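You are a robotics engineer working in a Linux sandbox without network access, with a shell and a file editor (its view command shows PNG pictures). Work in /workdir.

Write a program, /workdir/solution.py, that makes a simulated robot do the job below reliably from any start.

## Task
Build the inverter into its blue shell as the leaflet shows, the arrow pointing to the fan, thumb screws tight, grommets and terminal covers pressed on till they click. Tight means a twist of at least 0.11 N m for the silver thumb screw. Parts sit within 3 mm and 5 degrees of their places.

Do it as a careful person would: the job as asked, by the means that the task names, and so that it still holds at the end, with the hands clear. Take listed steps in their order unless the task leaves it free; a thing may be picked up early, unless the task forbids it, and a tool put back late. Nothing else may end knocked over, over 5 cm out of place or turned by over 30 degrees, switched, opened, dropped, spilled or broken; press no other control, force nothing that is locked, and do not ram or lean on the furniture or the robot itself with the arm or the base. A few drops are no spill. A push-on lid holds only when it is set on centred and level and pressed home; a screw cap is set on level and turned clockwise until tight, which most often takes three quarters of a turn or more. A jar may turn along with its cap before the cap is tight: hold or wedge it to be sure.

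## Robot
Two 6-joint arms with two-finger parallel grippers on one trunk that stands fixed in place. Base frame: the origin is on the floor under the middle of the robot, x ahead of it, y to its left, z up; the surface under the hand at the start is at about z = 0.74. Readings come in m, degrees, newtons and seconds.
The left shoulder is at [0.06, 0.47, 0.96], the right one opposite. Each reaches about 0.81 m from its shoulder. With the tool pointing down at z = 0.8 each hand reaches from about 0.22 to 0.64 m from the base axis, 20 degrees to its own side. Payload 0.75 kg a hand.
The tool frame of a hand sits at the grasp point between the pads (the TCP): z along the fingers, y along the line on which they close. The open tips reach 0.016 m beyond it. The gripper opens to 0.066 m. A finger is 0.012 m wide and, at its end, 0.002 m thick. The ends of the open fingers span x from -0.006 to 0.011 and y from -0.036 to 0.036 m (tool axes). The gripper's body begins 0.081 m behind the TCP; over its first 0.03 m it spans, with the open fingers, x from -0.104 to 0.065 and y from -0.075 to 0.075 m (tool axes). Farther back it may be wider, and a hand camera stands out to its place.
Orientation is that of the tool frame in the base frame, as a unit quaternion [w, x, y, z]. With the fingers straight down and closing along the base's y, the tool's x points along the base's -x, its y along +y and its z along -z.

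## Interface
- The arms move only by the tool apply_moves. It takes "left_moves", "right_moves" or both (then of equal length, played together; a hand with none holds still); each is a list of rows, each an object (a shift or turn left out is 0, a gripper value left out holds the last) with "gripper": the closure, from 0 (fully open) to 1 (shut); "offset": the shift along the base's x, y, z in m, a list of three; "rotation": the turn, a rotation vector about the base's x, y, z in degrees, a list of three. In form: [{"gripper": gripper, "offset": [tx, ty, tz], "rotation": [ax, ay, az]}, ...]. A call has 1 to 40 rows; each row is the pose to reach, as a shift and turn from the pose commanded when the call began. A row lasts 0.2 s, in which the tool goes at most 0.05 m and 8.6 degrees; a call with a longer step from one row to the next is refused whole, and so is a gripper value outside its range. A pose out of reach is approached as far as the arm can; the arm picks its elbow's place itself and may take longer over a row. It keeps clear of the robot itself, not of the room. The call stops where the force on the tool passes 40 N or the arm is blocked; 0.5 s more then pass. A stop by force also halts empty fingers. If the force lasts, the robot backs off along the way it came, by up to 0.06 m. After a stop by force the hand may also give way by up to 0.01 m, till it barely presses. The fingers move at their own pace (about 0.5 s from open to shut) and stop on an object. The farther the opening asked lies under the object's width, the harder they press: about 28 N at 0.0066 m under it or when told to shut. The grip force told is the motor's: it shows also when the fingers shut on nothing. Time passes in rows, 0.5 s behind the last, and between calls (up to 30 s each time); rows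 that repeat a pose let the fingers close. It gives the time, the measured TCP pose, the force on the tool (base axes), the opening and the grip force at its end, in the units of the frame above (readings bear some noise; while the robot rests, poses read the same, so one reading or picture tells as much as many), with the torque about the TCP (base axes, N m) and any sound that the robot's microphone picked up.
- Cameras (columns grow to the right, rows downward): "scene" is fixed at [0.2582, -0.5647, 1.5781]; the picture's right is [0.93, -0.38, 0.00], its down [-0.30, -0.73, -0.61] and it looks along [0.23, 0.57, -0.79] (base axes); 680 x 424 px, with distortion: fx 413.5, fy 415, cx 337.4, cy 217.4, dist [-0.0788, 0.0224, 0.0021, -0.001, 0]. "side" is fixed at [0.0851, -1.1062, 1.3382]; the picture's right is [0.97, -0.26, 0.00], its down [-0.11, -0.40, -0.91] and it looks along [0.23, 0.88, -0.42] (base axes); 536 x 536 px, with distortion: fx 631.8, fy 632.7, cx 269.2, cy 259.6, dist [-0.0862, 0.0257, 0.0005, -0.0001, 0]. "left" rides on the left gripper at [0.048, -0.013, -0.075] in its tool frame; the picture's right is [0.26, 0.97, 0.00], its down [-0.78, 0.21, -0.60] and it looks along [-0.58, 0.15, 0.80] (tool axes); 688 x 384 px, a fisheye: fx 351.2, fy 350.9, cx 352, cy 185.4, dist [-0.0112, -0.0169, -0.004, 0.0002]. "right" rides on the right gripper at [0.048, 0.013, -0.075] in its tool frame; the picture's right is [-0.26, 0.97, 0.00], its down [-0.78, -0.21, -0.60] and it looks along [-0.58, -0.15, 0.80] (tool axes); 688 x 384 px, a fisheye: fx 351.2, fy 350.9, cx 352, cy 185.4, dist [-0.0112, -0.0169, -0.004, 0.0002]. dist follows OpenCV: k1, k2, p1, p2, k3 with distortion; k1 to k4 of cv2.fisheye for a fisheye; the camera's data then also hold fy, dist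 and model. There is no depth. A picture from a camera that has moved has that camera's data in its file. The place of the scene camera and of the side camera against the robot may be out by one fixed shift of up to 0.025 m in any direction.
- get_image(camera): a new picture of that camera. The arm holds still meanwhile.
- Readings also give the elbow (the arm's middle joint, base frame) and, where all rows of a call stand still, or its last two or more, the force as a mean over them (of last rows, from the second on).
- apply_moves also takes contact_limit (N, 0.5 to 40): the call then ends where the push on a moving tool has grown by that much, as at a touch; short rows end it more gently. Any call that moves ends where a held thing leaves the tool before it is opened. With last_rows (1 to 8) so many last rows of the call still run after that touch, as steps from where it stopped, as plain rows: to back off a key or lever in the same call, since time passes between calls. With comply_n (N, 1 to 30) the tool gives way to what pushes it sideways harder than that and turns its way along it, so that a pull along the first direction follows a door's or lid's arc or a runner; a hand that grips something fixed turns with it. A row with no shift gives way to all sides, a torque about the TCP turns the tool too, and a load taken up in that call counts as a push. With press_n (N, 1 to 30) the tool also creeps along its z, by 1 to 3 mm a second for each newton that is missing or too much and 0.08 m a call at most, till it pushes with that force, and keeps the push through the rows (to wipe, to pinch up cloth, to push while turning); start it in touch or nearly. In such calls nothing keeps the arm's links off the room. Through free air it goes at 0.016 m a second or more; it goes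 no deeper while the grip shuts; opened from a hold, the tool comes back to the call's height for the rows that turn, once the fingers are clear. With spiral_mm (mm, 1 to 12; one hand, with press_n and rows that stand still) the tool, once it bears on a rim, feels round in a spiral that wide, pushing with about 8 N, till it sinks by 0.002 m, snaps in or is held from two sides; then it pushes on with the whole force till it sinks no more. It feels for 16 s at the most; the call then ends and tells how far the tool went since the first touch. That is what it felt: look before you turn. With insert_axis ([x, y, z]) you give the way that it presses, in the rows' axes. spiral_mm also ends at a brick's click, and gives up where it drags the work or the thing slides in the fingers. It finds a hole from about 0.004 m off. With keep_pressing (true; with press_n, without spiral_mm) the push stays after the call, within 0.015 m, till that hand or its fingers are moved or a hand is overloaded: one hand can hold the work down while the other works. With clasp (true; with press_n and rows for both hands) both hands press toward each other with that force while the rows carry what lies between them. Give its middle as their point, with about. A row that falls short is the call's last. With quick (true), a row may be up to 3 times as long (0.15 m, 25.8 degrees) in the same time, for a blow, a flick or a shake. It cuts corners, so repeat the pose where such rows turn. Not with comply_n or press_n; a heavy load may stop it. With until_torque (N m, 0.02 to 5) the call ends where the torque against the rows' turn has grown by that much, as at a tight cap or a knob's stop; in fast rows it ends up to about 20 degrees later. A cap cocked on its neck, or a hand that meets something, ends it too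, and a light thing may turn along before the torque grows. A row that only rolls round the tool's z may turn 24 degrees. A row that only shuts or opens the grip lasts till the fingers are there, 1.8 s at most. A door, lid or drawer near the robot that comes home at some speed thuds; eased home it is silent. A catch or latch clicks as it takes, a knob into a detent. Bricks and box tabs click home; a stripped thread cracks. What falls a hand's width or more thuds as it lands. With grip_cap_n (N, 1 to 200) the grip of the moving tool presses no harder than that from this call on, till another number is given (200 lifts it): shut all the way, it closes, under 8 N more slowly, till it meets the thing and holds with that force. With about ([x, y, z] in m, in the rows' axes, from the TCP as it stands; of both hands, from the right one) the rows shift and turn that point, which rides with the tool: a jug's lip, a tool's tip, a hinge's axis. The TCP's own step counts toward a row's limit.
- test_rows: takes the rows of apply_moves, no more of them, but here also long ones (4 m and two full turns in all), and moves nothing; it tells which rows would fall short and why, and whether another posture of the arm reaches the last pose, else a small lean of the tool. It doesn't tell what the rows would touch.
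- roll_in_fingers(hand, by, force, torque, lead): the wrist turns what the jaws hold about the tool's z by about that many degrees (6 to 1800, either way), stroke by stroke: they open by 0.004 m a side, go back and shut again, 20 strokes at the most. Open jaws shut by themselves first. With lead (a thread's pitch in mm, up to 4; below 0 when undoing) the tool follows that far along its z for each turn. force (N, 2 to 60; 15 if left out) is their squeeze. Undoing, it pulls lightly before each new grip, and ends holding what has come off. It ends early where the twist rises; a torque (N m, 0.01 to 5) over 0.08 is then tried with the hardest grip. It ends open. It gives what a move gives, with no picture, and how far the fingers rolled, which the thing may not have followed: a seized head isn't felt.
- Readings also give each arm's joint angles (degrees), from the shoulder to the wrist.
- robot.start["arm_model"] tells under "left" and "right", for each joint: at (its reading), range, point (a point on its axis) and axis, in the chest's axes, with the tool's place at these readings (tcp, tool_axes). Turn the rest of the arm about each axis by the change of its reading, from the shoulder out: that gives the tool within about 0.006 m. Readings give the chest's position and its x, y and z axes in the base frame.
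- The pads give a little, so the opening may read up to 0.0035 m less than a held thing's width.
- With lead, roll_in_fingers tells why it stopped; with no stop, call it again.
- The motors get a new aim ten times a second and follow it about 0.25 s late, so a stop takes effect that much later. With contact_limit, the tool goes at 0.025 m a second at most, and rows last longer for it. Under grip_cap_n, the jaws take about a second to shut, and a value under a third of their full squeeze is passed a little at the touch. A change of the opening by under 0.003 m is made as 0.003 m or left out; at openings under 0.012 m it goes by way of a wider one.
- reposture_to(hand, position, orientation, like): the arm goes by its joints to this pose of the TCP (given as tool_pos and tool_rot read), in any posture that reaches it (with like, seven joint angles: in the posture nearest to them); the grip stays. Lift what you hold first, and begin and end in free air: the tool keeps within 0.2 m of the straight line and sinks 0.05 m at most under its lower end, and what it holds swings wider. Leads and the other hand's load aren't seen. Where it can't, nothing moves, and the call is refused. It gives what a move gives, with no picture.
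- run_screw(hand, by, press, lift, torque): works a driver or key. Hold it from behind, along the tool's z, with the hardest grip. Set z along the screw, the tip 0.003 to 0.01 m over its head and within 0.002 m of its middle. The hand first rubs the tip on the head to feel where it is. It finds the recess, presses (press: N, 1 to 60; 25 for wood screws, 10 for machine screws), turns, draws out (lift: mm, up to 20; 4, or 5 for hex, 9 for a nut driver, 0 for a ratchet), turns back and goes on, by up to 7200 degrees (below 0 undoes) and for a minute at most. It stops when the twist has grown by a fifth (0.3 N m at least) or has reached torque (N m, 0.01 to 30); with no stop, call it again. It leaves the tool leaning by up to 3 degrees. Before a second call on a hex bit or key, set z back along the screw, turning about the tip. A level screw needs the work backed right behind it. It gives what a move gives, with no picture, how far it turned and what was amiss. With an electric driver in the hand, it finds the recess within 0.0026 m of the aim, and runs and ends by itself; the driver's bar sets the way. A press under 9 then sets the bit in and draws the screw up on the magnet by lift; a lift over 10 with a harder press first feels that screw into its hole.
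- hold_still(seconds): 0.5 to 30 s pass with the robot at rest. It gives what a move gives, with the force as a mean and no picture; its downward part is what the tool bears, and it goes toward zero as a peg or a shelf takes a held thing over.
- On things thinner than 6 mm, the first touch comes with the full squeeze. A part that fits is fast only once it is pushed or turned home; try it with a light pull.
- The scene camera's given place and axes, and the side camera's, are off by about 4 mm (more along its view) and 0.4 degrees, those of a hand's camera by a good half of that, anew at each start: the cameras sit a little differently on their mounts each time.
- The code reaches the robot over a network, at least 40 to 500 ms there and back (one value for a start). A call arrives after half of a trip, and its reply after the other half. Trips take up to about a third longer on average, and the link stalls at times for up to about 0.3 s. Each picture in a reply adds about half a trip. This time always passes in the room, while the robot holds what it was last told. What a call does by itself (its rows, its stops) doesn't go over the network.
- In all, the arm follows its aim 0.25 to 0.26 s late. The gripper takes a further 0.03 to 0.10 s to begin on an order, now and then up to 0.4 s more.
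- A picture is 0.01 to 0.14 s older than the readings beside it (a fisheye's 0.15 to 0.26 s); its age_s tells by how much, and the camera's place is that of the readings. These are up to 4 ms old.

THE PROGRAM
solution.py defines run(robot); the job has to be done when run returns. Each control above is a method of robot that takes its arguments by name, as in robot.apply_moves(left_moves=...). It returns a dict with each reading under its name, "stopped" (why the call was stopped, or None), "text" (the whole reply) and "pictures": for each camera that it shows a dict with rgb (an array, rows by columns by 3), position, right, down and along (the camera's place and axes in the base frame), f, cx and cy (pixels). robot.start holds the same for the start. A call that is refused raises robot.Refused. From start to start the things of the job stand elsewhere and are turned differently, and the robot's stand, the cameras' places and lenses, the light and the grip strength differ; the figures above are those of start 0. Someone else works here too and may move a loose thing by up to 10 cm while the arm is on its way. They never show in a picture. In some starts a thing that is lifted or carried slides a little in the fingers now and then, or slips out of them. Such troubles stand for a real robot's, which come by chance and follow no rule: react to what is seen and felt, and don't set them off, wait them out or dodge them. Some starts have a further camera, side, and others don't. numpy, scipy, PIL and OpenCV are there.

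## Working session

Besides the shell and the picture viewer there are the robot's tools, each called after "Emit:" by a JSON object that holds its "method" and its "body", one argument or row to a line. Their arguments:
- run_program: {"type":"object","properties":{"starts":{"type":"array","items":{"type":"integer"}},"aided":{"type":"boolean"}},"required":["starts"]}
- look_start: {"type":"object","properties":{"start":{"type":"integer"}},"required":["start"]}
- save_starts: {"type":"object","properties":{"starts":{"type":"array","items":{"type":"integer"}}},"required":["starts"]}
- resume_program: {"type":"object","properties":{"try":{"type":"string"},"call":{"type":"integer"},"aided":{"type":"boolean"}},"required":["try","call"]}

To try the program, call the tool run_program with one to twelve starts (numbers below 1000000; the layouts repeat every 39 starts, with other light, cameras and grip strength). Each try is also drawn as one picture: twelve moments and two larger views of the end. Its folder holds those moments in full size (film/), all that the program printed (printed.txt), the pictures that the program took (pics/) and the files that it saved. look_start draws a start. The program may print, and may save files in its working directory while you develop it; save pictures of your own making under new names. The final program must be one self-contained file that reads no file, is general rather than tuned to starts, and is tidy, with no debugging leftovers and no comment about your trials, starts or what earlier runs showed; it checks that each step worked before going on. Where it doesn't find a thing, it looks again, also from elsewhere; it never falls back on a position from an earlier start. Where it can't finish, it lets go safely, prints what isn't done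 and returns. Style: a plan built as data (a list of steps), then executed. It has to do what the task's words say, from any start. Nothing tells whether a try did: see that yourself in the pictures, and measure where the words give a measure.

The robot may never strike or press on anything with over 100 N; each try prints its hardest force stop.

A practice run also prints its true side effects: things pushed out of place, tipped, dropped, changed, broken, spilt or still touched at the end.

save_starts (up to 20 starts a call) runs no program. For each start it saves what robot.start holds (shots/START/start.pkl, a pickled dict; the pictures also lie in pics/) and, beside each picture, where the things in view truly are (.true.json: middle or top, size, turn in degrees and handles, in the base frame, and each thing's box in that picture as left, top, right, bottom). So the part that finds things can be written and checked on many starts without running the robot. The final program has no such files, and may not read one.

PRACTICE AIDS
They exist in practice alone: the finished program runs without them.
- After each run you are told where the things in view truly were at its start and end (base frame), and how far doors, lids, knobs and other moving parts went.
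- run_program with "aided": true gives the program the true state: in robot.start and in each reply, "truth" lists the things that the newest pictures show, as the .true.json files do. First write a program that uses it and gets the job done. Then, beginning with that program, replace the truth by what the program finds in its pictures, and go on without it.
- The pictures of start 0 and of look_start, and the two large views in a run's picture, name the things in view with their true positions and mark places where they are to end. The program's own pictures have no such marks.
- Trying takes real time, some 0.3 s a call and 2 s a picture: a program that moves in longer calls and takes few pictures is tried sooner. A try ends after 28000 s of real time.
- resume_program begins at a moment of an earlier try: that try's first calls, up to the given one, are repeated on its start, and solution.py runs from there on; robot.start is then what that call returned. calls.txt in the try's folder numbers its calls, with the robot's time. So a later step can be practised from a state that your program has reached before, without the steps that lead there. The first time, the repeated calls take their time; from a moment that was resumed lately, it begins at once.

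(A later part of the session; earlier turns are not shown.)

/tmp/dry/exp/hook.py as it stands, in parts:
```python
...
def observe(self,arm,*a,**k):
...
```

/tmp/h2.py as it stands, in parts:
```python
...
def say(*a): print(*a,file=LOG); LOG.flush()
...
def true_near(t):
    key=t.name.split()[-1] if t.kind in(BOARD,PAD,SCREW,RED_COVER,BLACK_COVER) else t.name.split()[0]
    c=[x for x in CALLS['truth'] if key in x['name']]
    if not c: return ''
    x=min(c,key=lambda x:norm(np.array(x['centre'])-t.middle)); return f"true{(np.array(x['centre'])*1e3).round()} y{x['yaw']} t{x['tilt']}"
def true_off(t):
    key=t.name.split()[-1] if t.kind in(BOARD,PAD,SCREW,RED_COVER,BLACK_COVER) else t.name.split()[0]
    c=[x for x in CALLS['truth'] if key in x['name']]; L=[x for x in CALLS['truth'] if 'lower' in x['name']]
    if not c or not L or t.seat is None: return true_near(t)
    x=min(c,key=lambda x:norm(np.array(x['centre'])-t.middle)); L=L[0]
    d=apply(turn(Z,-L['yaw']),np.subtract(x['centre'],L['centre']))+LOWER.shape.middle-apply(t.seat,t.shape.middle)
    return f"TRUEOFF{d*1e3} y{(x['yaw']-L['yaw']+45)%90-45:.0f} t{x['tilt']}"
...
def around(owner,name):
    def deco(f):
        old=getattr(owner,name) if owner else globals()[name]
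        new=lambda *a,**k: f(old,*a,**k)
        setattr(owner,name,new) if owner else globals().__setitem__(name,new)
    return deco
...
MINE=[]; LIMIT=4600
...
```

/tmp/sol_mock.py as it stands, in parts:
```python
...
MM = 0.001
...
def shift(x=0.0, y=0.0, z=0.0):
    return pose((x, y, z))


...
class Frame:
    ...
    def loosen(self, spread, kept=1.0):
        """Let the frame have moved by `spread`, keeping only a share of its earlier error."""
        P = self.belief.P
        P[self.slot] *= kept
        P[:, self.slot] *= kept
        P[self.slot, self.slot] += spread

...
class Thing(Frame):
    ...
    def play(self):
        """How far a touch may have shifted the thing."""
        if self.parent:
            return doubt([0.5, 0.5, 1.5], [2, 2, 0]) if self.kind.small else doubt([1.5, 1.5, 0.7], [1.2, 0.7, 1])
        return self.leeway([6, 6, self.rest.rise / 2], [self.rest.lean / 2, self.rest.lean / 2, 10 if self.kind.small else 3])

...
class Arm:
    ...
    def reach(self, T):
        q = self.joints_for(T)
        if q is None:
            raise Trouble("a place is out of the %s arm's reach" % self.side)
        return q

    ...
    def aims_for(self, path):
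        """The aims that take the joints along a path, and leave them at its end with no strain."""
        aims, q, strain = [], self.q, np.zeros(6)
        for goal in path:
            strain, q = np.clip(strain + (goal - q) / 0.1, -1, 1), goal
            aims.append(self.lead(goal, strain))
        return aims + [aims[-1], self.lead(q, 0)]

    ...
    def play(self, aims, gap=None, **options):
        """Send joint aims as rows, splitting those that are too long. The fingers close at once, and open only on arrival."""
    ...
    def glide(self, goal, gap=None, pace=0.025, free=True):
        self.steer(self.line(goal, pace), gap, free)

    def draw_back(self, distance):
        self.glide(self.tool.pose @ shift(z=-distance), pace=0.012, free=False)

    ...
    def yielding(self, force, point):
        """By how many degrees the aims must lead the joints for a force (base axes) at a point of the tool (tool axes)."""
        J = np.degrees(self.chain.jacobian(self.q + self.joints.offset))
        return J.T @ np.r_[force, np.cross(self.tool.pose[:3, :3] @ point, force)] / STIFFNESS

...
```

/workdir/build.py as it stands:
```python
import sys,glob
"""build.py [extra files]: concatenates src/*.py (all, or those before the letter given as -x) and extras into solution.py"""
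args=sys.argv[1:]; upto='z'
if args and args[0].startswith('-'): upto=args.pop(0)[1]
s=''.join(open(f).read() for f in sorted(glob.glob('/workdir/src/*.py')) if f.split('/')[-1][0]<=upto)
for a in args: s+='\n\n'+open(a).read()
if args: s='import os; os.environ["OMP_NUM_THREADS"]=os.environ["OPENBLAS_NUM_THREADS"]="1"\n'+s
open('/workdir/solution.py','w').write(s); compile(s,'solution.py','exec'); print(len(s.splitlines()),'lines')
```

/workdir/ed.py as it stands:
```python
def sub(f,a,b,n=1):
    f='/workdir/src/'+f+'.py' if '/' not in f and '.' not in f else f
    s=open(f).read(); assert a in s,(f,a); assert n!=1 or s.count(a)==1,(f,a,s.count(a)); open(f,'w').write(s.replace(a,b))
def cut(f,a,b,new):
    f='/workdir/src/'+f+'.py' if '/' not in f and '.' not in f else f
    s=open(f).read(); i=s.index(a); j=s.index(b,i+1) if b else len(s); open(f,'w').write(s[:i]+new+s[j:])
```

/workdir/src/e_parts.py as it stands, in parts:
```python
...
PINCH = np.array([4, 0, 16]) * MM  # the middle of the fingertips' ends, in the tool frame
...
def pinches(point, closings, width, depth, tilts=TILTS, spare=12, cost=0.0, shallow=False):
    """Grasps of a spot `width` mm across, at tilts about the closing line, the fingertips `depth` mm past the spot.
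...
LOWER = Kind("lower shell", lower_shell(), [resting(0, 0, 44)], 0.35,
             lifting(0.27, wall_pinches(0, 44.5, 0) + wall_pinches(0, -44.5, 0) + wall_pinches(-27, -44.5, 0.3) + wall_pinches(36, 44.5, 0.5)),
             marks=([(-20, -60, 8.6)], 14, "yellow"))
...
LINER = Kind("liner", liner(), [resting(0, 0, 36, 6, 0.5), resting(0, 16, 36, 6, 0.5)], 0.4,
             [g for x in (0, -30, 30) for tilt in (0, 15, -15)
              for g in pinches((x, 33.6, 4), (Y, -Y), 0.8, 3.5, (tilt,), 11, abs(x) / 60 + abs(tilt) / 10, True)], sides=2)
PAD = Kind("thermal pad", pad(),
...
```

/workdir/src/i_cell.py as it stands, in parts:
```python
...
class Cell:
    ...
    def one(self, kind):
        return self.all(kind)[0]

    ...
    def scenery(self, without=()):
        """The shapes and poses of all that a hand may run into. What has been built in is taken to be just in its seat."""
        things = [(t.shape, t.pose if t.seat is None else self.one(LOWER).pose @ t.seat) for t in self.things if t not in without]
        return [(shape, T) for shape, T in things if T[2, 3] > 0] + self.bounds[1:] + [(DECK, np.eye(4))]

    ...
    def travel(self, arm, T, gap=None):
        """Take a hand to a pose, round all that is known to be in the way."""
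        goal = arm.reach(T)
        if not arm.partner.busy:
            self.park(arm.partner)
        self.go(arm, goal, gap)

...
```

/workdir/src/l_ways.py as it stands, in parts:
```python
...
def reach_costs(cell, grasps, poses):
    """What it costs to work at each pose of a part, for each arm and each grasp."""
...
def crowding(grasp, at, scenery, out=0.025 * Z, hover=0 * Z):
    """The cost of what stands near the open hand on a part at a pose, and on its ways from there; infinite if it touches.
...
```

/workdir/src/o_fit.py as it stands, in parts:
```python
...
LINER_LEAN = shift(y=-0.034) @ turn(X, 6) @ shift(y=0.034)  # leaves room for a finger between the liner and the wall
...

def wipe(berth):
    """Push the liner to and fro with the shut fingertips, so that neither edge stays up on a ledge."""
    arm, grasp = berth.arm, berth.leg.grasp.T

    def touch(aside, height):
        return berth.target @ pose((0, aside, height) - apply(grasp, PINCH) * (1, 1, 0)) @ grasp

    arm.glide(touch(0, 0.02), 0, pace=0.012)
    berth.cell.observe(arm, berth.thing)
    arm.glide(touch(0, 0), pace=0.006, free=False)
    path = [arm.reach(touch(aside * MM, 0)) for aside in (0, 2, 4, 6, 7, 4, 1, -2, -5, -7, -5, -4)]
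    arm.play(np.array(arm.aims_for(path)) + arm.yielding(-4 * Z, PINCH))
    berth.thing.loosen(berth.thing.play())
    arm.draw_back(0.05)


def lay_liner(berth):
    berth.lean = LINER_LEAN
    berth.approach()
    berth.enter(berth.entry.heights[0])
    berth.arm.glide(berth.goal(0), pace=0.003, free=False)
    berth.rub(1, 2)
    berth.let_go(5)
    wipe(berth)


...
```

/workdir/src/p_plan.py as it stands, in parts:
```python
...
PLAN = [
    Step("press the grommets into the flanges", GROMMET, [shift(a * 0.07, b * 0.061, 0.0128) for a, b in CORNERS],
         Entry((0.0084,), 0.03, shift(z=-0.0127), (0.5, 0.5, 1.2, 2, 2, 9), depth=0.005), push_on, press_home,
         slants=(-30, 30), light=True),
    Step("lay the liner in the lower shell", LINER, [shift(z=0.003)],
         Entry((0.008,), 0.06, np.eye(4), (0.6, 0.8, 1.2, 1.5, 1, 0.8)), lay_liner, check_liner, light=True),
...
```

```bash
cd /workdir && cat > /tmp/e1.py <<'EOF'
from ed import *
cut('o_fit','def wipe(berth):','def lay_liner','''def wipe(berth):
    """Push the liner to and fro with the shut fingertips, so that neither edge stays up on a ledge."""
    cell, ways = berth.cell, LINER.pokes
    costs = reach_costs(cell, ways, berth.target) + [[arm is not berth.arm] for arm in cell.arms]
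    costs += [crowding(way, shift(z=0.004) @ berth.target, cell.scenery([berth.thing])) for way in ways]
    side, k = np.unravel_index(costs.argmin(), costs.shape)
    arm = berth.arm = cell.arms[side]

    def touch(aside, height):
        return berth.target @ shift(y=aside * MM, z=height * MM) @ ways[k].T

    cell.travel(arm, touch(0, 20), 0)
    cell.observe(arm, berth.thing)
    arm.glide(touch(0, 0), pace=0.006, free=False)
    path = [arm.reach(touch(aside, 0)) for aside in (0, 2, 4, 6, 7, 4, 1, -2, -5, -7, -5, -4)]
    arm.play(np.array(arm.aims_for(path)) + arm.yielding(-4 * Z, PINCH))
    berth.thing.loosen(berth.thing.play())
    arm.draw_back(0.05)


''')
sub('e_parts','''abs(x) / 60 + abs(tilt) / 10, True)], sides=2)''','''abs(x) / 60 + abs(tilt) / 10, True)], sides=2,
             pokes=[g for x in (0, -25, 25) for g in pinches((x, 0, 0), (X, -X, Y, -Y), 0, 0, spare=0, cost=abs(x) / 25, shallow=True)])''')
EOF
PYTHONPATH=. python /tmp/e1.py && cat > exp/wipe.py <<'EOF'
MINE.extend(['grommet','circuit board','thermal pad','upper shell','thumb screw','red cover','black cover','fan end','outlet end']); LIMIT=900
RNG=[None]
def rng(cell):
    if RNG[0] is None: RNG[0]=np.random.default_rng(int(abs(cell.robot.start['left_tool_pos'][0])*1e4+abs(cell.robot.start['right_tool_pos'][1])*1e5))
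    return RNG[0]
@around(None,'lay_liner')
def _(old,b):
    global LINER_LEAN
    d=np.sign(rng(b.cell).choice([-4,-3,3,4]))*5*MM; keep=LINER_LEAN; LINER_LEAN=shift(y=d)@keep; say('MISPLACE',d)
    try: old(b)
    finally: LINER_LEAN=keep
PLAN[1].put=lay_liner
@around(None,'wipe')
def _(old,b):
    b.cell.observe(b.arm); say('BEFORE',true_off(b.thing),true_near(b.cell.one(LOWER))); old(b); b.cell.observe(b.arm); say('AFTER',true_off(b.thing),true_near(b.cell.one(LOWER)))
EOF
cat exp/hook.py exp/wipe.py > /tmp/h2.py; python build.py /tmp/h2.py; grep CHECKPOINT runs/055_start198/log.txt | head -5;  grep -B3 -A3 "take liner" runs/055_start198/log.txt | cut -c1-200; grep -B3 -A3 "take liner" runs/055_start206/log.txt | cut -c1-200
```

```text
3487 lines
CHECKPOINT 68 164.5
CHECKPOINT 68 164.5
CHECKPOINT 109 241.9
CHECKPOINT 109 241.9
CHECKPOINT 134 295.6
CHECKPOINT 68 164.5
== t=164 c=68 cpu=36 plan
CHECKPOINT 68 164.5
== t=164 c=68 cpu=43 take liner[471. 298. 759.] y91 t1 left tilt 15 w 0.8 q [ 35.8  38.   91.9 -15.6  58.5 -47. ]
 o31 l liner:0.91/1.7 low:0.96/2.5 board:0.26/1.7 stand:0.91/1.8 pad:0.55/2.2 gro2:0.96/1.7 | 
 o32 l liner:0.96/0.8 stand:0.87/0.8 pad:0.54/0.8 gro2:0.94/0.9 | board:0.22(262)
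 s n=2 left=0.75 [ 0.7 -0.   0.2 -0.2 -0.1 -0.4]
CHECKPOINT 109 245.4
== t=245 c=109 cpu=47 plan
CHECKPOINT 109 245.4
== t=245 c=109 cpu=52 take liner[483. 292. 758.] y89 t0 left tilt 0 w 0.8 q [ 18.4  31.1 103.8   6.1  48.9 -68. ]
 o51 l liner:0.84/1.5 low:1.00/1.4 board:0.40/1.0 stand:0.75/1.6 pad:0.54/1.7 | 
 o52 l liner:0.83/0.3 low:1.00/0.6 board:0.36/0.3 stand:0.67/0.3 pad:0.60/0.5 | 
 s n=1 left=0.77 [ 0.4 -0.8  0.   0.1 -0.3 -0.3]
```

Emit:
{"method": "run_program", "body": {
  "starts": [198,206,203,222],
  "aided": true
}}

```text
start 198: the program ran to its end; ended at 241 s after 104 calls; force stops 0; side effects: none; picture: runs/056_start198/film.png
truly, at the start (base frame, m): blue lower shell middle [0.501, 0.026, 0.769], turned 30.0 degrees; pale green insulating liner middle [0.475, 0.295, 0.758], turned -90.0 degrees; tested circuit board middle [0.325, 0.265, 0.764], turned -176.0 degrees; pink thermal pad middle [0.559, 0.298, 0.758], turned -78.0 degrees; blue finned upper shell middle [0.356, -0.426, 0.761], turned 63.0 degrees; black fan end middle [0.52, -0.198, 0.771], turned -180.0 degrees; black outlet end middle [0.52, -0.27, 0.77], turned 0.0 degrees; black rubber grommet middle [0.323, -0.156, 0.749], turned -159.0 degrees; silver thumb screw middle [0.588, 0.191, 0.747], turned -175.0 degrees; black rubber grommet middle [0.599, 0.237, 0.749], turned -117.0 degrees; silver thumb screw middle [0.328, -0.22, 0.747], turned 125.0 degrees; black rubber grommet middle [0.397, -0.201, 0.749], turned -2.0 degrees; silver thumb screw middle [0.604, -0.15, 0.747], turned 39.0 degrees; black rubber grommet middle [0.516, 0.182, 0.749], turned -179.0 degrees; silver thumb screw middle [0.365, -0.127, 0.747], turned 143.0 degrees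; black terminal cover middle [0.67, -0.284, 0.749], turned 90.0 degrees
truly, at the end (base frame, m): blue lower shell middle [0.494, 0.033, 0.769], turned 28.0 degrees; pale green insulating liner middle [0.494, 0.033, 0.745], turned -152.0 degrees; tested circuit board middle [0.325, 0.265, 0.764], turned -176.0 degrees; pink thermal pad middle [0.559, 0.298, 0.758], turned -78.0 degrees; blue finned upper shell middle [0.356, -0.426, 0.761], turned 63.0 degrees; black fan end middle [0.52, -0.198, 0.771], turned -180.0 degrees; black outlet end middle [0.52, -0.27, 0.77], turned 0.0 degrees; black rubber grommet middle [0.323, -0.156, 0.749], turned -159.0 degrees; silver thumb screw middle [0.588, 0.191, 0.747], turned -175.0 degrees; black rubber grommet middle [0.599, 0.237, 0.749], turned -117.0 degrees; silver thumb screw middle [0.328, -0.22, 0.747], turned 125.0 degrees; black rubber grommet middle [0.397, -0.201, 0.749], turned -2.0 degrees; silver thumb screw middle [0.604, -0.15, 0.747], turned 39.0 degrees; black rubber grommet middle [0.516, 0.182, 0.749], turned -179.0 degrees; silver thumb screw middle [0.365, -0.127, 0.747], turned 143.0 degrees; black terminal cover middle [0.67, -0.284, 0.749], turned 90.0 degrees

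start 206: the program ran to its end; ended at 246 s after 108 calls; force stops 0; side effects: none; picture: runs/056_start206/film.png
truly, at the start (base frame, m): blue lower shell middle [0.496, 0.054, 0.769], turned -76.0 degrees; pale green insulating liner middle [0.475, 0.295, 0.758], turned -90.0 degrees; tested circuit board middle [0.322, 0.28, 0.764], turned -88.0 degrees; pink thermal pad middle [0.566, 0.293, 0.758], turned -89.0 degrees; blue finned upper shell middle [0.373, -0.324, 0.761], turned -90.0 degrees; black fan end middle [0.52, -0.199, 0.771], turned 180.0 degrees; black outlet end middle [0.52, -0.27, 0.77], turned 0.0 degrees; black rubber grommet middle [0.367, 0.186, 0.749], turned 41.0 degrees; silver thumb screw middle [0.279, 0.098, 0.747], turned -125.0 degrees; black rubber grommet middle [0.372, 0.116, 0.749], turned 151.0 degrees; silver thumb screw middle [0.283, -0.181, 0.747], turned 67.0 degrees; black rubber grommet middle [0.284, 0.037, 0.749], turned -114.0 degrees; silver thumb screw middle [0.518, -0.124, 0.747], turned 25.0 degrees; black rubber grommet middle [0.248, -0.132, 0.749], turned 131.0 degrees; silver thumb screw middle [0.612, -0.335, 0.747], turned 160.0 degrees; black terminal cover middle [0.458, -0.448, 0.749], turned -27.0 degrees
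truly, at the end (base frame, m): blue lower shell middle [0.495, 0.055, 0.769], turned -76.0 degrees; pale green insulating liner middle [0.5, 0.057, 0.747], turned -76.0 degrees; tested circuit board middle [0.322, 0.28, 0.764], turned -88.0 degrees; pink thermal pad middle [0.566, 0.293, 0.758], turned -89.0 degrees; blue finned upper shell middle [0.373, -0.324, 0.761], turned -90.0 degrees; black fan end middle [0.52, -0.199, 0.771], turned 180.0 degrees; black outlet end middle [0.52, -0.27, 0.77], turned 0.0 degrees; black rubber grommet middle [0.367, 0.186, 0.749], turned 41.0 degrees; silver thumb screw middle [0.279, 0.098, 0.747], turned -125.0 degrees; black rubber grommet middle [0.372, 0.116, 0.749], turned 151.0 degrees; silver thumb screw middle [0.283, -0.181, 0.747], turned 67.0 degrees; black rubber grommet middle [0.284, 0.037, 0.749], turned -114.0 degrees; silver thumb screw middle [0.518, -0.124, 0.747], turned 25.0 degrees; black rubber grommet middle [0.248, -0.132, 0.749], turned 131.0 degrees; silver thumb screw middle [0.612, -0.335, 0.747], turned 160.0 degrees; black terminal cover middle [0.458, -0.448, 0.749], turned -27.0 degrees

start 203: the program ran to its end; ended at 334 s after 147 calls; force stops 0; side effects: none; picture: runs/056_start203/film.png
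truly, at the start (base frame, m): blue lower shell middle [0.46, 0.02, 0.769], turned -90.0 degrees; pale green insulating liner middle [0.475, 0.295, 0.758], turned -90.0 degrees; tested circuit board middle [0.36, 0.331, 0.764], turned -172.0 degrees; pink thermal pad middle [0.56, 0.295, 0.758], turned -90.0 degrees; blue finned upper shell middle [0.325, -0.26, 0.761], turned -113.0 degrees; black fan end middle [0.52, -0.199, 0.771], turned 180.0 degrees; black outlet end middle [0.52, -0.27, 0.77], turned 0.0 degrees; black rubber grommet middle [0.272, -0.01, 0.749], turned -24.0 degrees; silver thumb screw middle [0.352, -0.08, 0.747], turned -71.0 degrees; black rubber grommet middle [0.454, 0.173, 0.749], turned 124.0 degrees; silver thumb screw middle [0.56, -0.021, 0.747], turned 27.0 degrees; black rubber grommet middle [0.243, 0.244, 0.749], turned 69.0 degrees; silver thumb screw middle [0.448, -0.35, 0.747], turned 26.0 degrees; black rubber grommet middle [0.345, 0.176, 0.749], turned -70.0 degrees; silver thumb screw middle [0.257, 0.167, 0.747], turned -178.0 degrees; black terminal cover middle [0.526, -0.131, 0.749], turned -79.0 degrees
truly, at the end (base frame, m): blue lower shell middle [0.457, 0.024, 0.769], turned -90.0 degrees; pale green insulating liner middle [0.458, 0.024, 0.745], turned -90.0 degrees; tested circuit board middle [0.36, 0.331, 0.764], turned -172.0 degrees; pink thermal pad middle [0.56, 0.295, 0.758], turned -90.0 degrees; blue finned upper shell middle [0.325, -0.26, 0.761], turned -113.0 degrees; black fan end middle [0.52, -0.199, 0.771], turned 180.0 degrees; black outlet end middle [0.52, -0.27, 0.77], turned 0.0 degrees; black rubber grommet middle [0.272, -0.01, 0.749], turned -24.0 degrees; silver thumb screw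 middle [0.352, -0.08, 0.747], turned -71.0 degrees; black rubber grommet middle [0.454, 0.173, 0.749], turned 124.0 degrees; silver thumb screw middle [0.587, 0.4, 0.747], turned 65.0 degrees; black rubber grommet middle [0.243, 0.244, 0.749], turned 69.0 degrees; silver thumb screw middle [0.448, -0.35, 0.747], turned 26.0 degrees; black rubber grommet middle [0.345, 0.176, 0.749], turned -70.0 degrees; silver thumb screw middle [0.257, 0.167, 0.747], turned -178.0 degrees; black terminal cover middle [0.274, -0.153, 0.749], turned 27.0 degrees

start 222: the program ran to its end; ended at 642 s after 298 calls; force stops 0; side effects: none; picture: runs/056_start222/film.png
truly, at the start (base frame, m): blue lower shell middle [0.388, -0.063, 0.769], turned 91.0 degrees; pale green insulating liner middle [0.425, 0.245, 0.758], turned -90.0 degrees; tested circuit board middle [0.298, 0.236, 0.764], turned -19.0 degrees; pink thermal pad middle [0.49, 0.241, 0.745], turned -88.0 degrees; blue finned upper shell middle [0.343, -0.472, 0.761], turned 93.0 degrees; black fan end middle [0.47, -0.249, 0.771], turned 180.0 degrees; black outlet end middle [0.47, -0.32, 0.77], turned 0.0 degrees; black rubber grommet middle [0.54, -0.044, 0.749], turned 99.0 degrees; silver thumb screw middle [0.323, 0.105, 0.747], turned 103.0 degrees; black rubber grommet middle [0.537, 0.005, 0.749], turned -156.0 degrees; silver thumb screw middle [0.258, -0.213, 0.747], turned -85.0 degrees; black rubber grommet middle [0.218, 0.037, 0.749], turned 100.0 degrees; silver thumb screw middle [0.402, 0.094, 0.747], turned -140.0 degrees; black rubber grommet middle [0.21, -0.059, 0.749], turned -29.0 degrees; silver thumb screw middle [0.354, -0.299, 0.747], turned -62.0 degrees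; black terminal cover middle [0.659, -0.304, 0.749], turned 76.0 degrees
truly, at the end (base frame, m): blue lower shell middle [0.41, -0.015, 0.769], turned 1.0 degrees; pale green insulating liner middle [0.505, 0.147, 0.753], turned -106.0 degrees; tested circuit board middle [0.298, 0.236, 0.764], turned -19.0 degrees; pink thermal pad middle [0.49, 0.241, 0.745], turned -88.0 degrees; blue finned upper shell middle [0.343, -0.472, 0.761], turned 93.0 degrees; black fan end middle [0.47, -0.249, 0.771], turned 180.0 degrees; black outlet end middle [0.47, -0.32, 0.77], turned 0.0 degrees; black rubber grommet middle [0.346, 0.129, 0.749], turned 67.0 degrees; silver thumb screw middle [0.323, 0.105, 0.747], turned 103.0 degrees; black rubber grommet middle [0.48, 0.095, 0.747], turned -122.0 degrees; silver thumb screw middle [0.258, -0.213, 0.747], turned -85.0 degrees; black rubber grommet middle [0.218, 0.037, 0.749], turned 100.0 degrees; silver thumb screw middle [0.402, 0.094, 0.747], turned -140.0 degrees; black rubber grommet middle [0.21, -0.059, 0.749], turned -29.0 degrees; silver thumb screw middle [0.354, -0.299, 0.747], turned -62.0 degrees; black terminal cover middle [0.659, -0.304, 0.749], turned 76.0 degrees
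FAILED liner enough
```

```bash
cd /workdir; for s in 198 203 206; do echo == $s; grep -A6 "BEFORE" runs/056_start$s/log.txt | cut -c1-200 | head -8; done; sed -n '/take liner/,$p' runs/056_start222/log.txt | cut -c1-220 | head -150
```

```text
== 198
BEFORE TRUEOFF[ 0.9 -0.5  0.5] y0 t0 true[494.  33. 769.] y28.0 t0
 o38 l liner:0.63/1.6 low:0.75/1.1 scr3:0.63/2.7 gro3:0.70/2.5 | 
 o39 l low:0.74/0.6 strip:0.72/0.7 liner:0.65/3.1 scr3:0.78/0.7 gro1:0.82/0.5 | 
AFTER TRUEOFF[0.  0.  0.5] y0 t0 true[494.  33. 769.] y28.0 t0
 o40 l liner:0.44/1.9 low:0.85/1.9 strip:0.68/1.1 stand:0.59/1.1 rack:0.88/1.0 fan:0.49/0.9 scr1:0.59/1.0 | scr3:0.44(148)
 o41 l liner:0.51/3.5 low:0.86/2.0 fan:0.62/0.2 | strip:0.12(106) stand:0.37(27) rack:0.38(32) scr1:0.42(159) scr3:0.40(150)
  result liner True [ 1.1  1.3 -0.9  1.4 -0.4  0.2] TRUEOFF[0.  0.  0.5] y0 t0
== 203
BEFORE TRUEOFF[0.  0.  0.5] y0 t0 true[457.  24. 769.] y-90.0 t0
 o53 l liner:0.96/1.2 low:0.92/0.9 strip:0.71/1.2 gro2:0.79/1.5 | 
 o54 l low:0.90/0.3 strip:0.67/0.2 liner:0.95/0.6 gro2:0.93/0.2 | 
AFTER TRUEOFF[0.  1.  0.5] y0 t0 true[457.  24. 769.] y-90.0 t0
 o55 l liner:0.44/0.5 low:0.79/0.2 strip:0.67/0.3 stand:1.00/0.8 gro0:0.92/0.6 gro2:0.97/0.3 | 
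 o56 l liner:0.44/0.1 low:0.78/0.1 strip:0.68/0.0 stand:1.00/0.1 gro0:0.91/0.1 gro2:0.97/0.0 | 
  result liner True [-0.1 -0.9 -0.  -0.2  0.  -0.1] TRUEOFF[0.  1.  0.5] y0 t0
== 206
BEFORE TRUEOFF[0.7 7.  2.5] y0 t4 true[495.  55. 769.] y-76.0 t0
 o38 l liner:0.55/5.3 low:0.92/0.4 strip:0.81/0.6 | 
 o39 l low:1.00/0.2 strip:0.68/0.5 liner:0.81/0.9 | 
AFTER TRUEOFF[-0.7  5.3  2.5] y0 t4 true[495.  55. 769.] y-76.0 t0
 o40 l liner:0.55/1.6 low:0.85/1.1 strip:0.72/2.0 stand:0.97/1.0 | rack:0.25(20) scr3:0.42(78)
 o41 l liner:0.49/0.9 low:0.84/0.3 strip:0.78/0.2 stand:0.97/0.3 rack:0.50/0.4 | scr3:0.35(78)
  result liner True [ 0.8 -6.  -0.4 -0.8 -0.3  0. ] TRUEOFF[-0.7  5.3  2.5] y0 t4
== t=364 c=172 cpu=62 take liner[428. 240. 759.] y89 t0 left tilt 0 w 0.8 q [ 34.9  29.7 106.6  -1.4  45.2 -56.9]
 o72 l liner:0.69/0.5 low:1.00/0.7 board:0.72/0.2 stand:0.92/0.5 pad:0.95/0.4 scr2:0.67/0.5 | 
 o73 l liner:0.90/0.4 low:1.00/0.5 board:0.44/0.3 stand:0.89/0.3 pad:0.92/0.3 scr2:0.66/0.4 | 
 s n=0 left=0.83 [0.4 0.8 0.3 0.2 0.  0.2]
  shut 0.0 [ 0.4  0.3  0.5  0.1 -0.1  0.2] liner[428. 240. 758.] y89 t0 true[425. 245. 758.] y-90.0 t0
 o74 l liner:0.74/0.9 board:0.62/0.5 stand:0.96/0.4 pad:1.00/0.4 | 
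  inhand 0.0 [-0.2  0.2 -1.3  0.5  0.1  0.3]
MISPLACE 0.005
== t=383 c=181 cpu=63 bring liner to seat [410.2 -19.8 743.2] q [  53.7   63.3   41.1   -4.6   81.3 -126.8]
 o75 l low:1.00/0.3 board:0.41/0.3 stand:1.00/0.5 scr2:0.63/0.3 | liner:0.00(81) gro0:0.04(28)
   TROUBLE ('the liner has left the fingers',) @ check_load < approach < lay_liner < carry_out < run
 o76 r low:0.80/0.6 strip:1.00/0.7 fan:0.70/0.4 scr2:0.51/0.5 | gro1:0.00(106)
  located low[410. -20. 770.] y0 t0 -> low[410. -20. 770.] y0 t0 true[410. -15. 769.] y1.0 t0
== t=400 c=187 cpu=65 seek liner
 o77 r low:0.82/0.2 strip:1.00/0.3 rack:0.72/0.2 fan:0.94/0.1 scr2:0.53/0.3 gro3:0.90/0.3 | stand:0.38(55) gro1:0.00(107)
  search liner 
  search liner 
 o78 r low:0.85/0.7 strip:0.97/0.9 fan:0.43/0.6 scr2:0.65/0.8 | rack:0.25(53)
  search liner 
  search liner 
 o79 l low:0.88/0.8 strip:0.97/1.0 board:0.65/0.6 stand:0.96/0.4 pad:0.96/0.3 scr2:0.63/0.6 gro0:0.97/2.1 | gro1:0.00(107)
  search liner 0.61/4262@0.521,0.148
== t=415 c=194 cpu=67 inspect liner [520.5 148.2 758. ] -0.0
 o80 l low:0.93/0.5 strip:0.93/0.6 board:0.77/0.3 stand:0.51/0.5 pad:0.75/0.6 scr0:0.54/0.4 scr2:0.70/0.3 gro0:0.99/0.4 | gro1:0.00(99)
  match liner 0.85
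  fit [0.81] []
  -> liner[518. 148. 755.] y74 t15 true[515. 154. 753.] y-105.0 t165
  sought liner[518. 148. 755.] y74 t15 true[515. 154. 753.] y-105.0 t165
CHECKPOINT 196 419.2
== t=419 c=196 cpu=67 plan
CHECKPOINT 196 419.2
== t=419 c=196 cpu=69 take liner[518. 148. 755.] y74 t15 left tilt 0 w 0.8 q [ 33.3  60.7  45.5   4.9  89.2 105.4]
 o81 l liner:0.93/2.5 board:0.50/0.9 stand:0.92/1.4 pad:0.82/1.6 gro0:0.99/0.8 | 
 o82 l liner:0.91/0.8 board:0.39/1.3 stand:0.92/1.1 pad:0.80/1.1 gro0:0.96/1.3 | 
 s n=0 left=0.95 [ 1.   0.2  0.3  0.3 -0.1  0.1]
  shut 0.0 [ 0.7 -0.5  0.5  0.1 -0.1 -0. ] liner[518. 148. 754.] y74 t15 true[515. 154. 753.] y-105.0 t165
 o83 l board:0.39/1.5 stand:0.85/0.9 gro0:0.97/1.1 | liner:0.00(30)
  inhand 0.0 [ 0.7  0.  -0.5  0.  -0.1  0. ]
MISPLACE 0.005
== t=439 c=204 cpu=70 bring liner to seat [410.6 -19.7 743.3] q [53.2 65.9 35.9 -4.7 84.4 52.9]
 o84 l low:0.99/1.2 board:0.51/1.3 scr2:0.84/0.4 gro0:0.97/0.5 | liner:0.00(30) stand:0.35(114)
   TROUBLE ('the liner has left the fingers',) @ check_load < approach < lay_liner < carry_out < run
 o85 r low:0.83/0.7 strip:1.00/0.8 fan:0.60/0.6 scr2:0.83/0.8 | gro1:0.00(105)
  located low[411. -20. 770.] y0 t0 -> low[410. -20. 770.] y0 t0 true[410. -15. 769.] y1.0 t0
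== t=455 c=210 cpu=71 seek liner
 o86 r low:0.80/0.3 strip:1.00/0.4 gro3:0.95/0.4 | gro1:0.00(106)
  search liner 0.68/1869@0.519,0.152
== t=458 c=212 cpu=72 inspect liner [518.7 151.8 742. ] -0.0
 o87 l board:0.53/0.6 stand:0.60/0.4 pad:0.75/0.4 gro0:0.94/0.4 | gro1:0.00(99)
  match liner 0.9
  fit [0.74] []
  -> liner[517. 157. 740.] y72 t3 true[512. 153. 752.] y-107.0 t165
  sought liner[517. 157. 740.] y72 t3 true[512. 153. 752.] y-107.0 t165
CHECKPOINT 215 467.2
== t=467 c=215 cpu=72 plan
CHECKPOINT 215 467.2
== t=467 c=215 cpu=74 take liner[517. 157. 740.] y72 t3 left tilt 0 w 0.8 q [ 37.5  49.2  70.1   2.6  60.9 -73.9]
 o88 l liner:0.81/7.6 low:0.52/0.8 board:0.57/1.2 | gro1:0.00(74)
 o89 l liner:0.82/2.7 low:0.61/1.4 board:0.71/0.6 | gro1:0.00(91)
 s n=2 left=19.74 [-2.7 -4.5 11.8 -1.2  0.7 -0. ]
   TROUBLE ('the fingers did not shut on the liner as they should',) @ close_in < pick < fetch < carry_out < run
 o90 r low:0.82/1.9 strip:1.00/0.6 liner:0.84/7.2 fan:0.61/0.8 | gro1:0.00(106)
  located low[411. -21. 770.] y1 t0 -> low[411. -20. 770.] y0 t0 true[410. -15. 769.] y1.0 t0
CHECKPOINT 227 498.2
== t=498 c=227 cpu=76 plan
CHECKPOINT 227 498.2
== t=498 c=227 cpu=78 take liner[517. 148. 735.] y70 t5 left tilt 0 w 0.8 q [ 37.2  52.9  62.    2.9  70.2 104.7]
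 o91 l liner:0.89/7.3 board:0.51/1.3 stand:0.82/1.2 pad:0.78/1.2 scr0:0.61/1.3 gro0:0.96/1.2 | gro1:0.00(17)
 o92 l liner:0.73/1.0 board:0.59/1.4 stand:1.00/1.0 pad:0.88/1.0 gro0:0.95/1.3 | 
 s n=8 left=4.54 [ 0.9  1.   2.7  0.4 -0.5  0. ]
  shut 0.0 [ 1.   0.9  2.5  0.4 -0.5  0. ] liner[514. 155. 748.] y70 t5 true[508. 146. 753.] y-109.0 t168
 o93 l board:0.42/0.4 stand:0.60/0.4 scr0:0.49/0.5 gro0:0.95/0.5 | liner:0.00(31)
   TROUBLE ('the liner has left the fingers',) @ check_load < lift < pick < fetch < carry_out < run
 o94 r low:0.80/0.3 strip:1.00/0.3 fan:0.58/0.3 | gro1:0.00(106)
  located low[411. -20. 770.] y0 t0 -> low[411. -20. 770.] y0 t0 true[410. -15. 769.] y1.0 t0
== t=540 c=248 cpu=80 seek liner
 o95 l low:0.98/0.6 strip:0.96/0.5 board:0.64/0.4 stand:0.57/0.3 pad:0.63/0.4 scr0:0.68/0.4 scr2:0.75/0.4 gro0:0.98/0.4 | gro1:0.00(105)
  search liner 0.79/8693@0.501,0.139
== t=549 c=251 cpu=81 inspect liner [500.9 139.2 758. ] -0.0
 o96 l low:0.98/0.2 strip:0.91/0.1 board:0.50/0.4 stand:0.51/0.5 pad:0.59/0.5 scr0:0.80/0.2 scr2:0.55/0.3 gro0:0.99/0.2 | gro1:0.00(112)
  match liner 0.77
  fit [0.96] []
  -> liner[506. 142. 756.] y75 t20 true[503. 148. 753.] y-105.0 t161
  sought liner[506. 142. 756.] y75 t20 true[503. 148. 753.] y-105.0 t161
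CHECKPOINT 253 551.6
== t=552 c=253 cpu=81 plan
CHECKPOINT 253 551.6
== t=552 c=253 cpu=83 take liner[506. 142. 756.] y75 t20 left tilt 15 w 0.8 q [ 29.5  59.6  49.2  17.8  88.4 102. ]
 o97 l liner:0.93/2.4 strip:0.97/1.0 board:0.54/0.5 stand:0.95/1.0 pad:0.69/1.1 gro0:0.96/0.8 | scr0:0.29(28)
 o98 l liner:0.85/0.4 strip:0.93/0.7 board:0.45/0.8 stand:0.94/0.7 pad:0.73/0.6 scr0:0.61/0.6 gro0:0.96/0.7 | 
 s n=7 left=0.92 [ 0.9  0.   0.3  0.6 -0.2 -0.3]
  shut 0.0 [ 0.6  0.1 -0.2  0.7 -0.2 -0.3] liner[506. 143. 755.] y74 t20 true[503. 148. 753.] y-105.0 t161
 o99 l strip:0.91/0.4 board:0.53/0.2 scr0:0.62/0.3 gro0:0.95/0.2 | liner:0.00(30)
  inhand 0.0 [ 0.7  0.  -0.   0.  -0.2  0. ]
== t=575 c=268 cpu=84 bring liner to bench [500. 375. 740.] q [ 7.  46.1 79.7  0.6 70.5  5.1]
 o100 l stand:0.87/1.3 pad:0.63/1.3 | liner:0.00(30)
   TROUBLE ('the liner has left the fingers',) @ check_load < approach < insert < put_down < shift_part < fetch < carry_out
 o101 r low:0.81/0.8 strip:1.00/0.9 fan:0.51/1.0 scr2:0.74/0.8 | gro1:0.00(105)
  located low[411. -19. 770.] y0 t0 -> low[411. -19. 770.] y0 t0 true[410. -15. 769.] y1.0 t0
== t=590 c=274 cpu=85 seek liner
 o102 l stand:0.46/1.0 pad:0.78/1.0 | 
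  search liner 
  search liner 
 o103 l board:0.58/1.9 stand:0.84/1.7 | 
  search liner 
  search liner 
 o104 l low:0.90/1.1 strip:0.97/1.0 board:0.65/0.8 stand:0.65/1.0 pad:0.53/1.1 scr2:0.85/1.0 | gro1:0.00(100)
  search liner 0.75/11200@0.507,0.143
== t=605 c=281 cpu=86 inspect liner [507.4 143.4 758. ] -0.0
 o105 l low:0.99/0.6 strip:0.92/0.6 board:0.62/0.8 stand:0.57/0.8 pad:0.52/0.8 scr0:0.75/0.7 scr2:0.79/0.7 gro0:0.98/0.7 | gro1:0.00(98)
  match liner 0.85
  fit [0.79] []
  -> liner[507. 143. 755.] y74 t16 true[504. 148. 753.] y-106.0 t162
  sought liner[507. 143. 755.] y74 t16 true[504. 148. 753.] y-106.0 t162
CHECKPOINT 283 608.4
== t=608 c=283 cpu=87 plan
CHECKPOINT 283 608.4
== t=608 c=283 cpu=88 take liner[507. 143. 755.] y74 t16 left tilt 0 w 0.8 q [ 35.2  60.5  46.    5.   89.7 -73. ]
 o106 l liner:0.90/6.4 low:0.88/0.7 board:0.63/0.8 gro0:0.83/0.6 | gro1:0.00(43)
 o107 l liner:0.84/0.5 low:0.80/0.4 board:0.62/0.9 | gro1:0.00(39)
 s n=2 left=0.73 [-0.7  0.3 -0.2 -0.  -0.  -0.1]
  shut 0.0 [-0.7  0.2  0.1 -0.   0.  -0. ] liner[505. 137. 751.] y74 t16 true[504. 148. 753.] y-106.0 t162
 o108 l strip:0.85/0.6 board:0.63/0.3 gro0:0.73/0.3 | liner:0.09(81)
  inhand 0.0 [ 0.7  0.  -0.1  0.  -0.   0. ]
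MISPLACE 0.005
== t=630 c=293 cpu=90 bring liner to seat [410.8 -19.4 743.4] q [  53.8   63.3   41.1   -5.1   81.6 -126.3]
 o109 l low:0.97/1.1 board:0.44/1.1 stand:1.00/1.1 scr2:0.57/1.1 gro0:0.61/1.1 | liner:0.00(82)
   TROUBLE ('the liner has left the fingers',) @ check_load < approach < lay_liner < carry_out < run
FAILED liner enough
STEP liner 642
== t=642 c=297 cpu=90 end rss 321
```

```bash
cd /workdir && ls runs | sed 's/_.*//' | uniq -c | awk '$1>=8{printf "%s(%s) ",$2,$1}'; echo; for r in 040 041 042 043 044 045 046 047 048 049 050 051 052 053 054 055 056; do grep -H -E "TROUBLE.*(left the fingers|left the tool|turned in the fingers)" runs/${r}_*/log.txt 2>/dev/null | sed -E 's/runs\/([0-9]+)_start([0-9]+).*TROUBLE \(.(the [a-zA-Z ]*).*@ (.*)/\1 \2 \3 @ \4/' | cut -c1-130; done | awk '{k=$1" "$2" "$4" "$5; if(k!=p)print; p=k}'
```

```text
027(12) 034(9) 035(9) 040(9) 044(12) 047(12) 048(12) 053(12) 055(10) 
040 12 the right hand was stopped in row  @ play < relax < wind < tighten < carry_out < run
040 12 the left hand was stopped in row  @ play < wind < tighten < carry_out < run < <module>
040 14 the right hand was stopped in row  @ play < wind < tighten < carry_out < run < <module>
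040 21 the left hand was stopped in row  @ play < wind < tighten < carry_out < run < <module>
040 21 the right hand was stopped in row  @ play < wind < tighten < carry_out < run < <module>
040 21 the left hand was stopped in row  @ play < wind < tighten < carry_out < run < <module>
040 25 the right hand was stopped in row  @ play < wind < tighten < carry_out < run < <module>
040 3 the left hand was stopped in row  @ play < wind < tighten < carry_out < run < <module>
040 33 the right hand was stopped in row  @ play < wind < tighten < carry_out < run < <module>
040 33 the left hand was stopped in row  @ play < wind < tighten < carry_out < run < <module>
040 7 the right hand was stopped in row  @ play < steer < glide < pick < fetch < carry_out
040 7 the left hand was stopped in row  @ play < wind < tighten < carry_out < run < <module>
041 25 the right hand was stopped in row  @ play < wind < tighten < carry_out < run < <module>
041 25 the left hand was stopped in row  @ play < wind < tighten < carry_out < run < <module>
044 49 the left hand was stopped in row  @ play < slide < stand_case < carry_out < run
044 54 the left hand was stopped in row  @ play < steer < go < travel < approach < push_on < carry_out
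044 70 the left hand was stopped in row  @ play < steer < glide < pick < fetch < carry_out
044 73 the left hand was stopped in row  @ play < slide < stand_case < carry_out < run
044 73 the right hand was stopped in row  @ play < spy < push < press < push_on < carry_out < run
044 75 the fan end has left the fingers @ check_load < pick < fetch < carry_out < run
044 75 the right hand was stopped in row  @ play < steer < glide < back_out < push_on < carry_out < run
047 82 the right hand was stopped in row  @ play < steer < go < travel < approach < insert < put_down < shift_part
047 88 the lower shell has left the fingers @ check_load < approach < insert < put_down < put_back < clear_away
047 88 the liner has left the fingers @ check_load < approach < insert < put_down < put_back < clear_away
048 117 the liner has left the fingers @ check_load < approach < lay_liner < carry_out < run < <module>
048 117 the right hand was stopped in row  @ play < steer < glide < draw_back < tighten < carry_out < run
048 119 the left hand was stopped in row  @ play < steer < go < travel < approach < insert < put_down < shift_part
048 124 the right hand was stopped in row  @ play < steer < glide < lift < pick < fetch
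048 125 the thumb screw has turned in the fingers @ aim < work_in < stand_screw < carry_out < run < <module>
048 129 the left hand was stopped in row  @ play < steer < go < travel < approach < insert < set_in < carry_out
048 129 the right hand was stopped in row  @ play < wind < tighten < carry_out < run < <module>
053 184 the right hand was stopped in row  @ play < steer < go < travel < approach < insert < slide_in < carry_out
053 186 the right hand was stopped in row  @ play < steer < go < travel < approach < insert < put_down < shift_part
055 201 the liner has left the fingers @ check_load < approach < lay_liner < carry_out
055 222 the fan end has left the fingers @ check_load < lift < pick < fetch < carry_out < run
056 222 the liner has left the fingers @ check_load < approach < lay_liner < carry_out < run
```

```bash
cd /workdir && for r in 044 047 048 053 055 056; do grep -H -E "TROUBLE.*(left the fingers|left the tool|turned in the fingers)" runs/${r}_*/log.txt 2>/dev/null | sed -E 's/runs\/([0-9]+)_start([0-9]+)/\1 \2 /; s/.log.txt: +TROUBLE//; s/< carry_out.*//; s/play < steer < //' | grep -v "wind <" | cut -c1-230; done | sed -E 's/was stopped in row[^,]*,//' | cut -c1-200; grep -B12 "liner has left" runs/048_start117/log.txt | head -30 | cut -c1-200; grep -A14 "liner has left" runs/055_start201/log.txt | grep -E "sought|->" | cut -c1-200
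```

```text
044 49  ('the left hand ) @ play < slide < stand_case 
044 54  ('the left hand ) @ go < travel < approach < push_on 
044 54  ('the left hand ) @ go < travel < approach < insert < put_down < shift_part
044 70  ('the left hand ) @ glide < pick < fetch 
044 73  ('the left hand ) @ play < slide < stand_case 
044 73  ('the right hand ) @ play < spy < push < press < push_on 
044 75  ('the fan end has left the fingers',) @ check_load < pick < fetch 
044 75  ('the right hand ) @ glide < back_out < push_on 
047 82  ('the right hand ) @ go < travel < approach < insert < put_down < shift_part
047 88  ('the lower shell has left the fingers',) @ check_load < approach < insert < put_down < put_back < clear_away
047 88  ('the liner has left the fingers',) @ check_load < approach < insert < put_down < put_back < clear_away
048 117  ('the liner has left the fingers',) @ check_load < approach < lay_liner 
048 117  ('the liner has left the fingers',) @ check_load < approach < lay_liner 
048 117  ('the liner has left the fingers',) @ check_load < lift < pick < fetch 
048 117  ('the liner has left the fingers',) @ check_load < approach < lay_liner 
048 117  ('the liner has left the fingers',) @ check_load < approach < lay_liner 
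048 117  ('the right hand ) @ glide < draw_back < tighten 
048 117  ('the right hand ) @ go < travel < look_at < locate_case 
048 119  ('the left hand ) @ go < travel < approach < insert < put_down < shift_part
048 124  ('the right hand ) @ glide < lift < pick < fetch
048 124  ('the right hand ) @ go < travel < approach < insert < set_in 
048 125  ('the thumb screw has turned in the fingers',) @ aim < work_in < stand_screw 
048 129  ('the left hand ) @ go < travel < approach < insert < set_in 
053 184  ('the right hand ) @ go < travel < approach < insert < slide_in 
053 186  ('the right hand ) @ go < travel < approach < insert < put_down < shift_part
055 201  ('the liner has left the fingers',) @ check_load < approach < lay_liner 
055 222  ('the fan end has left the fingers',) @ check_load < lift < pick < fetch 
056 222  ('the liner has left the fingers',) @ check_load < approach < lay_liner 
056 222  ('the liner has left the fingers',) @ check_load < approach < lay_liner 
056 222  ('the liner has left the fingers',) @ check_load < lift < pick < fetch 
056 222  ('the liner has left the fingers',) @ check_load < approach < insert < put_down < shift_part < fetch 
056 222  ('the liner has left the fingers',) @ check_load < approach < lay_liner 
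CHECKPOINT 326 636.2
== t=636 c=326 cpu=80 plan
CHECKPOINT 326 636.2
== t=636 c=326 cpu=81 take liner[472. 297. 758.] y90 t1 left tilt 0 w 0.8 q [ 23.2  30.8 104.6   3.2  43.9 114.6]
 o86 l liner:0.95/0.9 board:0.59/0.9 | stand:0.00(19) pad:0.00(62)
 o87 l liner:0.90/0.3 board:0.52/0.3 | stand:0.00(22) pad:0.00(56)
 s n=0 left=0.51 [ 0.2 -0.1 -0.3 -0.1 -0.  -0.1]
  shut 0.0 [ 0.5  0.2 -0.1 -0.  -0.1 -0. ] liner[472. 297. 758.] y90 t1 true[475. 295. 758.] y-90.0 t0
 o88 l liner:0.97/1.3 board:0.56/0.2 stand:0.41/0.4 | pad:0.00(63)
  inhand 0.0 [ 0.5  0.1 -1.2  1.1  0.1  0.1]
== t=656 c=334 cpu=82 bring liner to seat [445.8  13.5 743.1] q [48.7 61.7 44.2  3.1 77.3 93.4]
 o89 l strip:1.00/1.0 board:0.69/1.2 | liner:0.00(34) low:0.28(133)
   TROUBLE ('the liner has left the fingers',) @ check_load < approach < lay_liner < carry_out < run < <module>
--
CHECKPOINT 350 689.7
== t=690 c=350 cpu=88 plan
CHECKPOINT 350 689.7
== t=690 c=350 cpu=89 take liner[436. 100. 764.] y46 t12 left tilt 0 w 0.8 q [ 44.8  35.8  96.4   0.5  33.9 -85.3]
 o96 l liner:0.59/0.8 low:0.84/0.6 strip:0.97/0.6 board:0.59/0.8 | gro3:0.54(92)
 o97 l liner:0.72/1.0 low:0.81/0.6 strip:0.96/0.6 board:0.34/0.6 | gro3:0.39(92)
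 s n=1 left=0.81 [ 0.8  0.2 -0.1  0.3 -0.6  0.3]
  shut 0.0 [-0.7  0.9 -0.   0.5 -0.1  0.4] liner[436. 100. 763.] y46 t15 true[439.  98. 760.] y-134.0 t33
 o98 l low:0.97/0.4 strip:0.70/0.5 board:0.47/0.6 | liner:0.00(81)
  inhand 0.0 [0.7 0.  0.  0.  0.1 0. ]
== t=709 c=359 cpu=91 bring liner to seat [445.8  13.3 743.1] q [ 49.5  63.1  41.5   2.9  79.5 -85.7]
 o99 l strip:0.98/0.9 fan:0.73/0.7 scr1:0.46/0.6 | liner:0.00(82) low:0.14(86)
   TROUBLE ('the liner has left the fingers',) @ check_load < approach < lay_liner < carry_out < run < <module>
--
  fit [0.66] []
  -> liner[436. 100. 765.] y46 t15 true[439.  98. 760.] y-134.0 t33
  located low[436. 132. 770.] y87 t0 -> low[436. 132. 770.] y87 t0 true[440. 129. 769.] y87.0 t0
  -> liner[440. 324. 753.] y121 t14 true[446. 322. 753.] y-59.0 t17
  sought liner[440. 324. 753.] y121 t14 true[446. 322. 753.] y-59.0 t17
```

```bash
cd /workdir && cat > /tmp/e1.py <<'EOF'
from ed import *
sub('o_fit','for aside in (0, 2, 4, 6, 7, 4, 1, -2, -5, -7, -5, -4)]','for aside in (0, *range(0, 14, 2), *range(14, -14, -2), -14, -12, -10)]')
EOF
PYTHONPATH=. python /tmp/e1.py && cat exp/hook.py exp/wipe.py > /tmp/h2.py; python build.py /tmp/h2.py; grep CHECKPOINT runs/056_start206/log.txt
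```

```text
3487 lines
CHECKPOINT 67 161.9
CHECKPOINT 67 161.9
```

Emit:
{"method": "resume_program", "body": {
  "try": "056_start206",
  "call": 67,
  "aided": true
}}

```text
start 206: the program ran to its end; ended at 245 s after 39 calls; force stops 0; side effects: none; picture: runs/057_start206/film.png
truly, at the start (base frame, m): blue lower shell middle [0.496, 0.054, 0.769], turned -76.0 degrees; pale green insulating liner middle [0.475, 0.295, 0.758], turned -90.0 degrees; tested circuit board middle [0.322, 0.28, 0.764], turned -88.0 degrees; pink thermal pad middle [0.566, 0.293, 0.758], turned -89.0 degrees; blue finned upper shell middle [0.373, -0.324, 0.761], turned -90.0 degrees; black fan end middle [0.52, -0.199, 0.771], turned 180.0 degrees; black outlet end middle [0.52, -0.27, 0.77], turned 0.0 degrees; black rubber grommet middle [0.367, 0.186, 0.749], turned 41.0 degrees; silver thumb screw middle [0.279, 0.098, 0.747], turned -125.0 degrees; black rubber grommet middle [0.372, 0.116, 0.749], turned 151.0 degrees; silver thumb screw middle [0.283, -0.181, 0.747], turned 67.0 degrees; black rubber grommet middle [0.284, 0.037, 0.749], turned -114.0 degrees; silver thumb screw middle [0.518, -0.124, 0.747], turned 25.0 degrees; black rubber grommet middle [0.248, -0.132, 0.749], turned 131.0 degrees; silver thumb screw middle [0.612, -0.335, 0.747], turned 160.0 degrees; black terminal cover middle [0.458, -0.448, 0.749], turned -27.0 degrees
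truly, at the end (base frame, m): blue lower shell middle [0.491, 0.056, 0.769], turned -75.0 degrees; pale green insulating liner middle [0.491, 0.057, 0.745], turned -76.0 degrees; tested circuit board middle [0.322, 0.28, 0.764], turned -88.0 degrees; pink thermal pad middle [0.566, 0.293, 0.758], turned -89.0 degrees; blue finned upper shell middle [0.373, -0.324, 0.761], turned -90.0 degrees; black fan end middle [0.52, -0.199, 0.771], turned 180.0 degrees; black outlet end middle [0.52, -0.27, 0.77], turned 0.0 degrees; black rubber grommet middle [0.367, 0.186, 0.749], turned 41.0 degrees; silver thumb screw middle [0.279, 0.098, 0.747], turned -125.0 degrees; black rubber grommet middle [0.372, 0.116, 0.749], turned 151.0 degrees; silver thumb screw middle [0.283, -0.181, 0.747], turned 67.0 degrees; black rubber grommet middle [0.284, 0.037, 0.749], turned -114.0 degrees; silver thumb screw middle [0.518, -0.124, 0.747], turned 25.0 degrees; black rubber grommet middle [0.248, -0.132, 0.749], turned 131.0 degrees; silver thumb screw middle [0.612, -0.335, 0.747], turned 160.0 degrees; black terminal cover middle [0.458, -0.448, 0.749], turned -27.0 degrees
```

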